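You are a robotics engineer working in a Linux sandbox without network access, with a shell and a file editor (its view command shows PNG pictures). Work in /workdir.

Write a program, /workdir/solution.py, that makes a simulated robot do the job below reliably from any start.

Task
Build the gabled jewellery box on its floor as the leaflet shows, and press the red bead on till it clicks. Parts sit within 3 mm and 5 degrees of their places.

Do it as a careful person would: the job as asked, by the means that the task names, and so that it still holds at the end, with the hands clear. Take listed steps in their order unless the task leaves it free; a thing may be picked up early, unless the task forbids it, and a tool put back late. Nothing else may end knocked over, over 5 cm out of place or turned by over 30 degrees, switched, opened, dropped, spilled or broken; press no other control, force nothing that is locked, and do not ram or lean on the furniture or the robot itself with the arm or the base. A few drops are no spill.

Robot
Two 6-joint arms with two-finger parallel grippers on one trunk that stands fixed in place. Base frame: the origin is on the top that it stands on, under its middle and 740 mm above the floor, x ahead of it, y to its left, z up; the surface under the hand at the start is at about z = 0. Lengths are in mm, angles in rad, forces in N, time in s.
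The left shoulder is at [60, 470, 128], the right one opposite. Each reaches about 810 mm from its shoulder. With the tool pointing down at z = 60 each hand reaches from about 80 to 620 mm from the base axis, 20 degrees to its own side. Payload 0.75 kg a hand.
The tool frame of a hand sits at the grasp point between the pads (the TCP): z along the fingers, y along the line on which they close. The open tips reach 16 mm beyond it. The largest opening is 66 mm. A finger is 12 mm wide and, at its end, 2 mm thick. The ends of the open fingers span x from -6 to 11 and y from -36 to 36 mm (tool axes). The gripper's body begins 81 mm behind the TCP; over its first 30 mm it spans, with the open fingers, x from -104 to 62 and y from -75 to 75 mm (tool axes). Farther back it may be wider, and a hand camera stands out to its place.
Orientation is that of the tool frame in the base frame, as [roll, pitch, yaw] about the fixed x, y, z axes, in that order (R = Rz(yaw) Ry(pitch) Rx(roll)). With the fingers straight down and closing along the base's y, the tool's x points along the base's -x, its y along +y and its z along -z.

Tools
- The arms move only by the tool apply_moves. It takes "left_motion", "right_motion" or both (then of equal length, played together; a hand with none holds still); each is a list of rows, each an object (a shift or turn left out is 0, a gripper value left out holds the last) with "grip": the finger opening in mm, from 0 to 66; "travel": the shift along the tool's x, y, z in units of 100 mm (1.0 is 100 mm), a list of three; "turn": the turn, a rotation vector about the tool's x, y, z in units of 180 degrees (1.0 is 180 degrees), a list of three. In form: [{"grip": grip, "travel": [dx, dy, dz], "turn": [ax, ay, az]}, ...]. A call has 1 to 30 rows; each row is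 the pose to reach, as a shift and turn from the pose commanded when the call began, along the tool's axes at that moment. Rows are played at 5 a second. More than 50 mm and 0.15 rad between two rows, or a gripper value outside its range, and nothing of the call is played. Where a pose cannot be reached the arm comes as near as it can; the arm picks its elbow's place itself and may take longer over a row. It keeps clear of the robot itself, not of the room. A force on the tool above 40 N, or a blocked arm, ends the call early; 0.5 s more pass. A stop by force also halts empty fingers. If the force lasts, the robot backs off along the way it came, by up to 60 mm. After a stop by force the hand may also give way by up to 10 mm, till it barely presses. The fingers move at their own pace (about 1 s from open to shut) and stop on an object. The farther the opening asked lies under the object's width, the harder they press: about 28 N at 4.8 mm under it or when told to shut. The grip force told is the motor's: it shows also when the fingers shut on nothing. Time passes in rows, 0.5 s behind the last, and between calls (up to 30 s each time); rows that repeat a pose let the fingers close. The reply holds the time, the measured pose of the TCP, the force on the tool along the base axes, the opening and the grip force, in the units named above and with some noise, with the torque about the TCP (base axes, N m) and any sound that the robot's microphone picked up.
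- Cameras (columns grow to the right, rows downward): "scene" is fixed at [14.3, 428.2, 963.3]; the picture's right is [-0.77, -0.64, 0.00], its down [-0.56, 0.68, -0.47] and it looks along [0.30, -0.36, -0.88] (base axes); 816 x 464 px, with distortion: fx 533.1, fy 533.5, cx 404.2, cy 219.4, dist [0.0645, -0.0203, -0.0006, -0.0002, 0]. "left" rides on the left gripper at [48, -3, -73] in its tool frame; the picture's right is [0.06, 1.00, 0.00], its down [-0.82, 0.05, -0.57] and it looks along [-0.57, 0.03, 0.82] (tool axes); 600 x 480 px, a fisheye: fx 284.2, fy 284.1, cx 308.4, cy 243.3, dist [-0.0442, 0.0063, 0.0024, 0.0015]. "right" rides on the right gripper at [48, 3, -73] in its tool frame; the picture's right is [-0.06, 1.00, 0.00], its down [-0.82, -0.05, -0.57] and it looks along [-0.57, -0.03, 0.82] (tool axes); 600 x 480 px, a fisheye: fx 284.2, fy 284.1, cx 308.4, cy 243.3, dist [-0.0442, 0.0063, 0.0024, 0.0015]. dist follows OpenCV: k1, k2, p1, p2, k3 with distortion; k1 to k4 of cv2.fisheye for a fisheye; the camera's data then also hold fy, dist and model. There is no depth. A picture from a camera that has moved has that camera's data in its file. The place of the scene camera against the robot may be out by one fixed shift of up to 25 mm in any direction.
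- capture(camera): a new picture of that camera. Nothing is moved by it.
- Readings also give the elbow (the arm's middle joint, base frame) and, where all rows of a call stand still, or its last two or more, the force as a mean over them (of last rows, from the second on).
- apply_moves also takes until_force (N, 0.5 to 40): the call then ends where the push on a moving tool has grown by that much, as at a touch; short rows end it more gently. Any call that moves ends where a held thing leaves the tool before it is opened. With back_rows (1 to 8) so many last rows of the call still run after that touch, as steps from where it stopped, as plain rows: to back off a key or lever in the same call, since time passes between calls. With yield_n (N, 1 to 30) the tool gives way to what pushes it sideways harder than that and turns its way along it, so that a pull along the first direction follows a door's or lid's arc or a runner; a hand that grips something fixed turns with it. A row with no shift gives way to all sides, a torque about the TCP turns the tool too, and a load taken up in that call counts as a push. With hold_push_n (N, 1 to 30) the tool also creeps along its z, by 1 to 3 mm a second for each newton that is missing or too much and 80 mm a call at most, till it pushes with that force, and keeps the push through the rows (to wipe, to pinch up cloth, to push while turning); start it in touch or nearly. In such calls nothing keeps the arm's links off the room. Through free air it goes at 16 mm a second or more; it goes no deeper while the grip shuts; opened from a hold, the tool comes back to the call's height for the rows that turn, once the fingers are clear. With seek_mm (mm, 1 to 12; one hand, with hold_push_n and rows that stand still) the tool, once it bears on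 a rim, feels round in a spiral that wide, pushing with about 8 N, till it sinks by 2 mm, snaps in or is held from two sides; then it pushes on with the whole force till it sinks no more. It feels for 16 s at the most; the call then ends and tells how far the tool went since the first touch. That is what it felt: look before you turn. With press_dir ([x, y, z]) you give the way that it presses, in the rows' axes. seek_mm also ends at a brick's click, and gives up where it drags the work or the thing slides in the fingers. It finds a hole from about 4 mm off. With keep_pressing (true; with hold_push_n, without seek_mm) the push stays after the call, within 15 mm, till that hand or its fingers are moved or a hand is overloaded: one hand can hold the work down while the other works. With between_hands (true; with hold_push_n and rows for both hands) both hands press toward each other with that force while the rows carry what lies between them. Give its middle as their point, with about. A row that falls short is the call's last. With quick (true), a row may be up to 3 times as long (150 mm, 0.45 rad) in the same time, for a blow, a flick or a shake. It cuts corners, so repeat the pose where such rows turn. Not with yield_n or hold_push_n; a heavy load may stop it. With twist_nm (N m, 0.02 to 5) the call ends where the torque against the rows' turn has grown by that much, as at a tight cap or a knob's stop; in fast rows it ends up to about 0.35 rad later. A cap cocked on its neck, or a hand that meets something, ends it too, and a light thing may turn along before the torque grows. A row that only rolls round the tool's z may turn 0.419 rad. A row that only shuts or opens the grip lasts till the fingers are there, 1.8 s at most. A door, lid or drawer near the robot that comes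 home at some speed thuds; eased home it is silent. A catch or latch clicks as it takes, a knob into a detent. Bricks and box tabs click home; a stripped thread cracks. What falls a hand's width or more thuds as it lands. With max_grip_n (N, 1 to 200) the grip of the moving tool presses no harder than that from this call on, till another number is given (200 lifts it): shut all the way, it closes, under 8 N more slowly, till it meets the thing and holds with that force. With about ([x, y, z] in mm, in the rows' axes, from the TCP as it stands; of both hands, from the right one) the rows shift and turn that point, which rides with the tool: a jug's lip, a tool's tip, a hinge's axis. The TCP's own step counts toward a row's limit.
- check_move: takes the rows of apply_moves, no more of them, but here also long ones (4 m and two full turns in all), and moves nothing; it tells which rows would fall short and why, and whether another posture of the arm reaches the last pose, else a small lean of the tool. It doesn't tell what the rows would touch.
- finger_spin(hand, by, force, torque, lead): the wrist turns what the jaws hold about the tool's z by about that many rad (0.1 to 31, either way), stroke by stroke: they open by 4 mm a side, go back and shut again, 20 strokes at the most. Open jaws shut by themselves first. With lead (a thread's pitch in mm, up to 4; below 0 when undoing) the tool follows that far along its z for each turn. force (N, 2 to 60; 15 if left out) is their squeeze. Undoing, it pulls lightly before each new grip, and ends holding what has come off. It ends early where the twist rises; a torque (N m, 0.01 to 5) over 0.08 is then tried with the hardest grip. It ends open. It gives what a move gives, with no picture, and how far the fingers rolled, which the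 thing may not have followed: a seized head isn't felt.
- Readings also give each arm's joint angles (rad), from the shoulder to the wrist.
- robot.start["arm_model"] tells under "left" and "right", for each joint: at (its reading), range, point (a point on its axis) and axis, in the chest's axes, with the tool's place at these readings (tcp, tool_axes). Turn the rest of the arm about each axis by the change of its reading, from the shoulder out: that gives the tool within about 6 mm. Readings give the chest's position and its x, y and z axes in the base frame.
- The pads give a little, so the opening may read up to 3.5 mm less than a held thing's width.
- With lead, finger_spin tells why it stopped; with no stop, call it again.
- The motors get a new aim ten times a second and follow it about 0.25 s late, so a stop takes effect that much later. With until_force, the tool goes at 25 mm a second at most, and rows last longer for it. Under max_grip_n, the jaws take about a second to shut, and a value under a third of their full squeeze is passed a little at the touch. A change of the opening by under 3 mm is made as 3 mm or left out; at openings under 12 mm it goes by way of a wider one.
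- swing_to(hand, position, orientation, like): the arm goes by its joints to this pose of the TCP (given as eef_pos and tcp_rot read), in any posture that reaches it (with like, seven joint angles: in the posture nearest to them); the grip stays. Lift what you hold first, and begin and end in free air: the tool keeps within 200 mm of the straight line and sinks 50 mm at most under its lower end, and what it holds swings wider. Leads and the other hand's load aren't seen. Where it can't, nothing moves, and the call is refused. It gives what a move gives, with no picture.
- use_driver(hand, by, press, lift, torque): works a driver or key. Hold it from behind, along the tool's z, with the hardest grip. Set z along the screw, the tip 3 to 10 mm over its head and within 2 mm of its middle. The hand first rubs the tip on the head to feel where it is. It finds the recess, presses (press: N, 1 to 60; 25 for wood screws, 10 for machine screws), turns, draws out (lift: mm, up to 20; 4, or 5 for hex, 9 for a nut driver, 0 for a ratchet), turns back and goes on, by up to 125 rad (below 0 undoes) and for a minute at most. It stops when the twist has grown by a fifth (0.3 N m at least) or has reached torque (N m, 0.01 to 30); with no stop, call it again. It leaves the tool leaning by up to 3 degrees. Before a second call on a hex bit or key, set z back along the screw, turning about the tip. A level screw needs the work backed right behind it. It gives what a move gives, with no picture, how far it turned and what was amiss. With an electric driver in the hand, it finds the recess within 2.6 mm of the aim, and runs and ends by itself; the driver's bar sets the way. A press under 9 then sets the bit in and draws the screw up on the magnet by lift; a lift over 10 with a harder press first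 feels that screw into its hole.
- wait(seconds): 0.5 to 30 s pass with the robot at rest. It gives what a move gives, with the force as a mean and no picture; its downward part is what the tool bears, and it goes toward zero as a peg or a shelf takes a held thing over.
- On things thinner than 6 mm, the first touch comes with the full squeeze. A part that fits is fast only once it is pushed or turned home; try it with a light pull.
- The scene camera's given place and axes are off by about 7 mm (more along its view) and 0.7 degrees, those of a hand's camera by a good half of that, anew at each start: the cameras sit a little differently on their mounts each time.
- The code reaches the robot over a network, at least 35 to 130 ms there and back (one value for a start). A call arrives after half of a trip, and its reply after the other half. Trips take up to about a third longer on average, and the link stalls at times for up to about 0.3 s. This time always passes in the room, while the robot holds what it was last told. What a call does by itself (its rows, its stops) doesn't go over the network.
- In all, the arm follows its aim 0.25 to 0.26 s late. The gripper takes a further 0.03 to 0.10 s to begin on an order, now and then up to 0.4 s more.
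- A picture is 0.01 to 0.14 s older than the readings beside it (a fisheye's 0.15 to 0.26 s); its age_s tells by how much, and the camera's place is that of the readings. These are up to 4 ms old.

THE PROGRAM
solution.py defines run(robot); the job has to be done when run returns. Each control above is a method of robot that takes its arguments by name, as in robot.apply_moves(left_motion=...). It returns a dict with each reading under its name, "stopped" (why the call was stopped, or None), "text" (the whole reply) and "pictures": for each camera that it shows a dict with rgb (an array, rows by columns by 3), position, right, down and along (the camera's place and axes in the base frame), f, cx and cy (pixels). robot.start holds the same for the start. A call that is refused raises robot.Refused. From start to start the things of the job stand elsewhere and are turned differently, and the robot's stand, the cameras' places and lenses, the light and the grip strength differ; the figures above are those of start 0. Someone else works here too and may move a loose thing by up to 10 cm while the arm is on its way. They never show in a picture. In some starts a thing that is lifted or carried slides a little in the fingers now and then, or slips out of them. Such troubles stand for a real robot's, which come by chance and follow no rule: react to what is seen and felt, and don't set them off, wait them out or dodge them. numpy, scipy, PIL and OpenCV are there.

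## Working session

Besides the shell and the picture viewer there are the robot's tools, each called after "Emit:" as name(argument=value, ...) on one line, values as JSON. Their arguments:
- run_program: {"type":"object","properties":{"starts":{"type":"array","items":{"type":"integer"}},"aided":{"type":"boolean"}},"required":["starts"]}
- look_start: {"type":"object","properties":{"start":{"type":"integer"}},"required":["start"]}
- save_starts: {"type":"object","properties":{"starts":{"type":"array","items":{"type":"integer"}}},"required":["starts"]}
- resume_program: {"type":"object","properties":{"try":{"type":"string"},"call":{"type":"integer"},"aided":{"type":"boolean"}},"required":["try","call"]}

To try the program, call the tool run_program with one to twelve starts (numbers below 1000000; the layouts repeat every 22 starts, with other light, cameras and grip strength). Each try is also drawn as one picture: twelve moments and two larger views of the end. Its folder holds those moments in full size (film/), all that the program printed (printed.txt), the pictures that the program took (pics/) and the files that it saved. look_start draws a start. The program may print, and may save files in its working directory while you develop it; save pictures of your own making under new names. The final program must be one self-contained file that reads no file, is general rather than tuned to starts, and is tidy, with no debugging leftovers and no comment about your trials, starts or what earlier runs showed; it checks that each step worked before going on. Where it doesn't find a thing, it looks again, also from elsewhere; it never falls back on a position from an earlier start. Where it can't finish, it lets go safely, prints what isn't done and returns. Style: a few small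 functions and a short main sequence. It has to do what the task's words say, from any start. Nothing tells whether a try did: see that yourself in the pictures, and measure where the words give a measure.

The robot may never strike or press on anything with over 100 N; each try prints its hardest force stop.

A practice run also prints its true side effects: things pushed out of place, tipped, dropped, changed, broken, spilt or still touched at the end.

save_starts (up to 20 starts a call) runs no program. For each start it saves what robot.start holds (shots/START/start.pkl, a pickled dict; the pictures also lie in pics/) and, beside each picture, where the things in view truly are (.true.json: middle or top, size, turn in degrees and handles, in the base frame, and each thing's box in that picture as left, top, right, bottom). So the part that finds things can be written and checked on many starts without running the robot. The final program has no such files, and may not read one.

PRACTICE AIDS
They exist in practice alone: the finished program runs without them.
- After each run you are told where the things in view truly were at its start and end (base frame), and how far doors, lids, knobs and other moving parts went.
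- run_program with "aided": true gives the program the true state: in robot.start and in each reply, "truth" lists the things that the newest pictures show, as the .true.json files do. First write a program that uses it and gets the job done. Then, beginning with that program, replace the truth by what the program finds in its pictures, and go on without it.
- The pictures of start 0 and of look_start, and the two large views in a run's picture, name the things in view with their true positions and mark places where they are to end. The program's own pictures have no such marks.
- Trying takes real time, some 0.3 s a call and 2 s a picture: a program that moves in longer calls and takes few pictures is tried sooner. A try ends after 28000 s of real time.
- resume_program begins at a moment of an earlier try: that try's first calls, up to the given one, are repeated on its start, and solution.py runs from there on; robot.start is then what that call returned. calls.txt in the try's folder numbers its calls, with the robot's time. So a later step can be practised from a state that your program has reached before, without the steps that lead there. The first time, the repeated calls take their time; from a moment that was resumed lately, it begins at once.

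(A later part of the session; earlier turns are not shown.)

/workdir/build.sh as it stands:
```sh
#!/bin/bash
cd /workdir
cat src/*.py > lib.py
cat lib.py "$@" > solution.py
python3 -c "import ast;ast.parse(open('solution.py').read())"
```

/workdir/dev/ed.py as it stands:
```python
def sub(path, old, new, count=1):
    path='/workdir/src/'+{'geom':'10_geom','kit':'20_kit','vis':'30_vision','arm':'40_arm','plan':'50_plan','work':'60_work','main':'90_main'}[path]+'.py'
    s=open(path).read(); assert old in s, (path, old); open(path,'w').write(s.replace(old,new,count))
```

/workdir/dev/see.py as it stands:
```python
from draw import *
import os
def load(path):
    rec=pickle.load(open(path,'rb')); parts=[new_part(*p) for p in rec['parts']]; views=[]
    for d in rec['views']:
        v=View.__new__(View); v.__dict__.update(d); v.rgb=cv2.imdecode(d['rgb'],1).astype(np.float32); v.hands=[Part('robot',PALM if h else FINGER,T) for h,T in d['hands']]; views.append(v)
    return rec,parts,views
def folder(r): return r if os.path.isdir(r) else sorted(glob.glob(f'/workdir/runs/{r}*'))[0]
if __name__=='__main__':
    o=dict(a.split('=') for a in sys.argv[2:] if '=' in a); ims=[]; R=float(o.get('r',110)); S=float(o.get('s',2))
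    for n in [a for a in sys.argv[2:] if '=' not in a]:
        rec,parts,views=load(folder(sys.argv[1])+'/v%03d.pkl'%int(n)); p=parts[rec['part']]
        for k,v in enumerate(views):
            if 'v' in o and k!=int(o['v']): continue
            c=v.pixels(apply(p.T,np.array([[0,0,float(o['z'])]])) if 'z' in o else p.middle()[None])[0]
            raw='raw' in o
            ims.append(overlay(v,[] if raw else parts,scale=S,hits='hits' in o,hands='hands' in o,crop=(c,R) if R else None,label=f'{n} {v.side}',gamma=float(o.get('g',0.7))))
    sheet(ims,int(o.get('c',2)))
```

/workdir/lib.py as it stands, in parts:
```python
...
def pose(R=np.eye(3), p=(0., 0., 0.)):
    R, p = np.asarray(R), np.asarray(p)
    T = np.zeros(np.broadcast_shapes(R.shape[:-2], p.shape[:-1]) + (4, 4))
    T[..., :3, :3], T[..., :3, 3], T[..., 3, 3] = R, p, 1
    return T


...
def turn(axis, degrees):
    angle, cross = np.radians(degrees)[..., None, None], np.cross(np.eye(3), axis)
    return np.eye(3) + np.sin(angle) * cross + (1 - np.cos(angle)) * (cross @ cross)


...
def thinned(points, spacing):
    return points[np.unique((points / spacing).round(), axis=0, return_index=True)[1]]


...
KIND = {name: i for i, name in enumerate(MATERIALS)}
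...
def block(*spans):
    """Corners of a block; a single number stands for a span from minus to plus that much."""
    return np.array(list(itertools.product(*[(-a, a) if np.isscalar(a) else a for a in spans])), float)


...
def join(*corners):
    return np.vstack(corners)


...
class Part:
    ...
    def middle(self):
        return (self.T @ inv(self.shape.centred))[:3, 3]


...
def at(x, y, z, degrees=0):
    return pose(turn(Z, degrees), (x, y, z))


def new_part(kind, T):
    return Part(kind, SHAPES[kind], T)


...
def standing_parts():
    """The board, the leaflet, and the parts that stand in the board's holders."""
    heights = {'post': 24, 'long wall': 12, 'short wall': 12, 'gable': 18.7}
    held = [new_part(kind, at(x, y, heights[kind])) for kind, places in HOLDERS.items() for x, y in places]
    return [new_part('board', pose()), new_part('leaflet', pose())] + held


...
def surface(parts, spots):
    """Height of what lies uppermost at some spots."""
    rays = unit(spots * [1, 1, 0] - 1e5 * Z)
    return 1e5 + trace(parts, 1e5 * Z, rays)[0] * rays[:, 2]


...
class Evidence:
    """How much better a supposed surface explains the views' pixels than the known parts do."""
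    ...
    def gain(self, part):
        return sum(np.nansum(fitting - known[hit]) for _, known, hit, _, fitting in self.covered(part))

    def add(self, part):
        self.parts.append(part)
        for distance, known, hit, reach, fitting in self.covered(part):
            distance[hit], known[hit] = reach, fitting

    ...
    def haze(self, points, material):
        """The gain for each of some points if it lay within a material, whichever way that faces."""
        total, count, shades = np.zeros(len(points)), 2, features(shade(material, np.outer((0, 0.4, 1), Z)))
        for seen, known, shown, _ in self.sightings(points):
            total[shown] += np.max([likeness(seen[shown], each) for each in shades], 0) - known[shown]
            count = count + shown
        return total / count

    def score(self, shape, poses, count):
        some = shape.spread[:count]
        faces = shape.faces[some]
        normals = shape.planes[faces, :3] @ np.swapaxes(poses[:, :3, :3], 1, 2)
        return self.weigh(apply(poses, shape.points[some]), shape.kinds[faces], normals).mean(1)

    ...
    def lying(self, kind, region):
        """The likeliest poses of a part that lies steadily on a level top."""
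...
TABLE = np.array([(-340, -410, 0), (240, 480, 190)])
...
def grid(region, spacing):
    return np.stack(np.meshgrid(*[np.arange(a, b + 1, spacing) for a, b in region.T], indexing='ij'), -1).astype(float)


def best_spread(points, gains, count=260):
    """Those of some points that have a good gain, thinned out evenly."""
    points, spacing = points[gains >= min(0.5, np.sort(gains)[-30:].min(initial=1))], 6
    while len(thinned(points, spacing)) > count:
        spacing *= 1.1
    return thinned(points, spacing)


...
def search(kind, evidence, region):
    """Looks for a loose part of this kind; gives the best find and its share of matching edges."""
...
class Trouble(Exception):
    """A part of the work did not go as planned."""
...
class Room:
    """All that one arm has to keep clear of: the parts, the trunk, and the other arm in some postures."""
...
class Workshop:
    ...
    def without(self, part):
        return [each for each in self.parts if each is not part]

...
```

View /workdir/my/a.png

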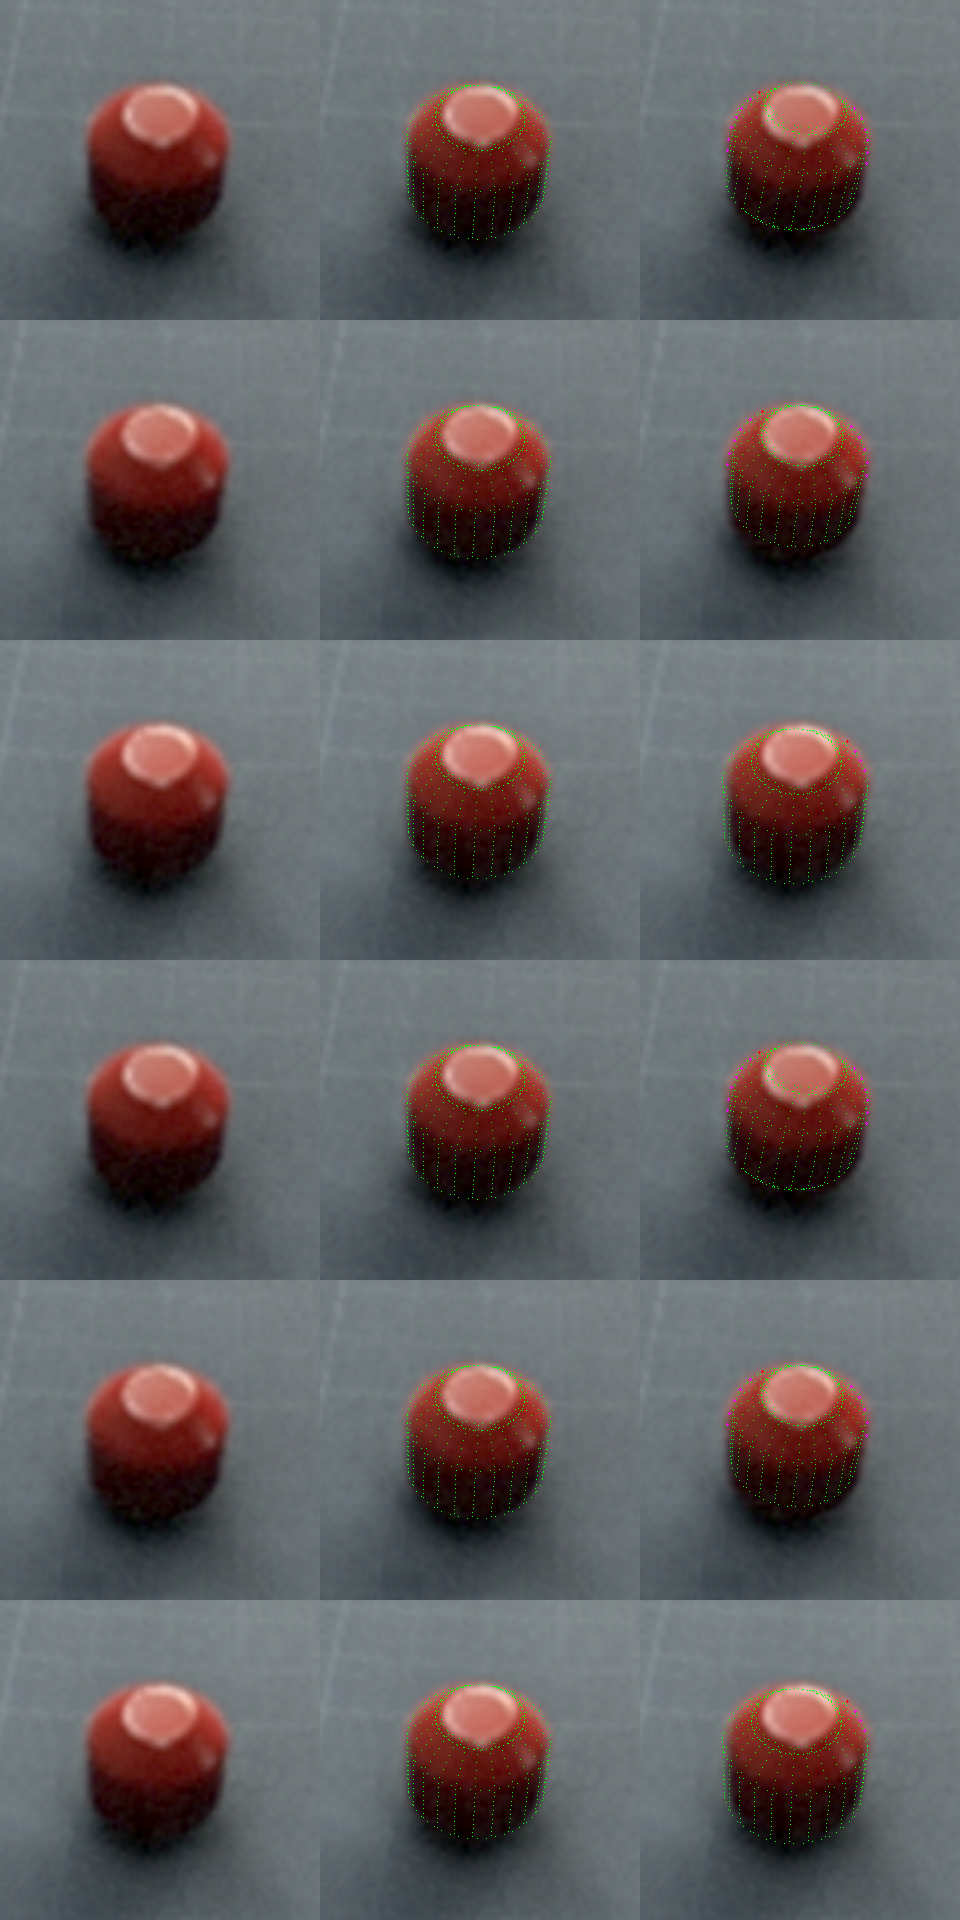

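```bash
cd /workdir && grep "found" runs/042_start26/log.txt | cut -c1-260; SKIP="grip|slide|shift|sink|bear" W=170 dev/lg 042_start26 | awk '/STEP 15/,0' | head -12; grep -h "found 1 " runs/0{38,39,40,41,42}*/log.txt | grep -v "missing \[\]" | cut -c1-260
```

```text
  46    71 found 1 frame[73 240 24][-0.0 -0.0 1.0] insert[24 -192 39][-0.0 0.0 1.0] panel[-36 240 25][0.0 -0.0 1.0] panel[-197 168 20][-0.1 -0.0 1.0] beam[-176 -60 22][0.0 -0.1 1.0] missing ['bead'] cpu 108
  99   168 REFUSED swing_to it found no way there; nothing moved
 807  1054 REFUSED swing_to it found no way there; nothing moved
 930  1226 found 165  missing ['bead'] cpu 345
 973  1314 found 166  missing ['bead'] cpu 386
1016  1401 found 167  missing ['bead'] cpu 423
1059  1487 found 168 bead[-79 126 20][-0.0 0.0 1.0] missing [] cpu 460
889 STEP 15 bead
930 found 165  missing ['bead'] cpu 345
973 found 166  missing ['bead'] cpu 386
1016 found 167  missing ['bead'] cpu 423
1059 found 168 bead[-79 126 20][-0.0 0.0 1.0] missing [] cpu 460
1070 v169 INSPECT q0.80 [-79.2 126.3 20.2] up [-0.01 -0.00 1.00] gain [699] cpu 469
1070 PLAN seat bead right from [-79 126 20] az-0 t30 pad [0 0 12]  -> [0 0 180] az90 t30 cost 0.97 cpu 469
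1076 v170 q0.85 d1.0/0.4  0.84/0.4
1083 watch [-148 120 259] az-40 t55
1086 v171 q0.97 d1.0/0.1 [-1.4 -3.9 23.0][-0.7 0.8 -0.3] 0.87/0.3 0.84/0.4
1090 v172 q1.04 d0.4/0.0 [1.8 2.3 18.7][0.4 -0.5 0.0] 0.91/0.3 0.84/0.3
1094 v173 q1.00 d0.3/0.0 [-1.0 -0.8 3.6][0.4 -0.4 0.1] 0.87/0.4 0.82/0.6
  46    71 found 1 frame[73 240 24][-0.0 -0.0 1.0] insert[24 -192 39][-0.0 0.0 1.0] panel[-36 240 25][0.0 -0.0 1.0] panel[-197 168 20][-0.1 -0.0 1.0] beam[-176 -60 22][0.0 -0.1 1.0] missing ['bead'] cpu 108
```

```bash
cd /workdir/dev && export OMP_NUM_THREADS=1
cat > t43.py <<'E'
from see import *
for n in (1,165,166):
    rec,parts,views=load(folder('042_start26')+'/survey%03d.pkl'%n); known=[p for p in parts if p.kind!='bead']
    ev=Evidence(views,known); true=new_part('bead',at(-79.2,126.3,12.2))
    spots=grid(TABLE*[1,1,0],6).reshape(-1,3); spots=spots+np.outer(surface(ev.parts,spots),Z); h=ev.haze(spots+7*Z,KIND['ruby'])
    near=norm(spots[:,:2]-true.T[:2,3],axis=1)<7; bs=best_spread(spots,h)
    print(n,'gain',ev.gain(true),'haze true',h[near].max(),'n>0.5',(h>.5).sum(),'n>true',(h>h[near].max()).sum(),'nearest kept',norm(bs[:,:2]-true.T[:2,3],axis=1).min(),'score',ev.score(true.shape,true.T[None],40))
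    L=ev.lying('bead',TABLE); print([(new_part('bead',T).middle().round().tolist(),ev.score(true.shape,T[None],40).round(1)[0]) for T in L])
    p,q=search('bead',ev,TABLE); print(p.middle(),q,ev.gain(p))
E
python3 t43.py
```

```text
1 gain 730.2899 haze true 1.9029648568895128 n>0.5 5 n>true 0 nearest kept 8.759566199304619 score [2.15]
[([158.0, 190.0, 15.0], np.float64(0.0)), ([158.0, 190.0, 15.0], np.float64(0.0)), ([158.0, 190.0, 15.0], np.float64(0.0)), ([158.0, 190.0, 15.0], np.float64(0.0)), ([158.0, 190.0, 15.0], np.float64(0.0))]
[-50.  35. 103.] 0 -1818.7424
165 gain 634.1944 haze true 2.049139952659607 n>0.5 5 n>true 0 nearest kept 8.759566199304619 score [2.]
[([158.0, -182.0, 15.0], np.float64(0.0)), ([158.0, -182.0, 15.0], np.float64(0.0)), ([158.0, -86.0, 15.0], np.float64(0.0)), ([158.0, -182.0, 15.0], np.float64(0.0)), ([158.0, -86.0, 15.0], np.float64(0.0))]
[-50.  35. 103.] 0 -240.9245
166 gain 651.0328 haze true 1.8776835600535076 n>0.5 5 n>true 0 nearest kept 8.759566199304619 score [2.42]
[([62.0, 16.0, 28.0], np.float64(0.0)), ([62.0, 16.0, 28.0], np.float64(0.0)), ([62.0, 16.0, 28.0], np.float64(0.0)), ([62.0, 16.0, 28.0], np.float64(0.0)), ([62.0, 16.0, 28.0], np.float64(0.0))]
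[-50.  35. 103.] 0 -269.85703
```

```bash
cd /workdir/dev && export OMP_NUM_THREADS=1 && cat > e1.py <<'E'
from ed import sub
sub('vis', '''    """Those of some points that have a good gain, thinned out evenly."""
    points, spacing = points[gains >= min(0.5, np.sort(gains)[-30:].min(initial=1))], 6
    while len(thinned(points, spacing)) > count:
        spacing *= 1.1
    return thinned(points, spacing)
''', '''    """Those of some points that have the best gains, and an even choice of all that have a good gain."""
    points, good, spacing = points[np.argsort(-gains)], (gains > 0.5).sum(), 6
    while len(thinned(points[:good], spacing)) > count:
        spacing *= 1.1
    return np.vstack([points[:30], thinned(points[:good], spacing)])


def leaflet_pose(evidence):
    """The leaflet stands behind the board, where the views show the red picture that is printed on it."""
    picture = grid(np.array([(0, -196, 27), (0, -108, 80)]), 6).reshape(-1, 3) @ turn(Y, 29.4).T
    places = grid(np.array([(146, -90, 0), (176, 90, 0)]), 3).reshape(-1, 3)
    gains = evidence.haze((places[:, None] + picture).reshape(-1, 3), KIND['red']).reshape(len(places), -1).mean(1)
    return pose(p=places[(gains - np.abs(places[:, 1]) / 1000).argmax()])
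''')
sub('kit', """join(block((155, 280), (-230, 260), (0,)), block((263, 280), (-230, 260), (270,)))""", """join(block((0, 150), 212, (0,)), block((150,), 212, (268,)))""")
sub('kit', """new_part('leaflet', pose())]""", """new_part('leaflet', at(155, 0, 0))]""")
sub('work', """                raise Trouble(f'the {arm.side} camera does not find the kit')
""", """                raise Trouble(f'the {arm.side} camera does not find the kit')
        self.parts[1].T = leaflet_pose(Evidence(views, self.without(self.parts[1])))
""")
E
python3 e1.py; cd ..; ./build.sh; cd dev; python3 t43.py | grep -v float64; cat > t44.py <<'E'
from see import *
ref={4:(155.4,0.1),3:(155.3,39.7),2:(152.1,29.7),1:(164.9,48.4),0:(152.3,29.7),19:(154,27.5),9:(155.4,10.9),12:(156.4,-5.7),5:(154.9,13.9),13:(152,29.7),17:(158.6,43.3),14:(152,37.4),11:(155.2,-13.5),10:(151.8,63.8),6:(162.7,41)}
done=set()
for run in sorted(glob.glob('/workdir/runs/04[02]*')+glob.glob('/workdir/runs/03[0789]*'),reverse=True):
    lay=int(run.split('start')[1])%22
    if lay in done or not os.path.exists(run+'/survey001.pkl'): continue
    done.add(lay); rec,parts,views=load(run+'/survey001.pkl'); t=time.time()
    T=leaflet_pose(Evidence(views,[p for p in standing_parts() if p.kind!='leaflet'])); print(lay,(T[:2,3]-ref[lay]+[0,27.5]).round(),'%.0fs;'%(time.time()-t),end=' ',flush=True)
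E
python3 t44.py
```

```text
1 gain 730.2899 haze true 1.9029648568895128 n>0.5 8 n>true 0 nearest kept 3.623534186398684 score [2.15]
[-79.16 126.03  20.31] 0.8932038834951457 738.8621
165 gain 634.1944 haze true 2.049139952659607 n>0.5 27 n>true 0 nearest kept 3.623534186398684 score [2.]
[-79.22 126.12  20.38] 0.896551724137931 639.6788
166 gain 651.0328 haze true 1.8776835600535076 n>0.5 5 n>true 0 nearest kept 3.623534186398684 score [2.42]
[-79.14 126.1   20.22] 0.9090909090909091 653.8829
4 [3. 0.] 3s; 3 [ 6. -0.] 3s; 2 [-0.  1.] 3s; 1 [-4.  0.] 3s; 0 [-0.  1.] 3s; 19 [-2.  0.] 3s; 9 [-3. -1.] 3s; 12 [2. 3.] 3s; 5 [-3.  2.] 3s; 13 [0. 1.] 3s; 17 [-7.  2.] 2s; 14 [ 0. -1.] 3s; 11 [-3.  2.] 3s; 10 [ 0. -0.] 3s; 6 [1. 2.] 3s; 
```

```bash
cd /workdir && ls && wc -l src/*.py && cat dev/cfg.py && cat build.sh
```

```text
__pycache__
build.sh
dev
lib.py
my
old
pics
runs
shots
solution.py
src
start0
   207 src/10_geom.py
   213 src/20_kit.py
   442 src/30_vision.py
   241 src/40_arm.py
   465 src/50_plan.py
   527 src/60_work.py
    31 src/90_main.py
  2126 total
RESUME, LAST, STOP, MOST = None, 16, False, 30
#!/bin/bash
cd /workdir
cat src/*.py > lib.py
cat lib.py "$@" > solution.py
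python3 -c "import ast;ast.parse(open('solution.py').read())"
```

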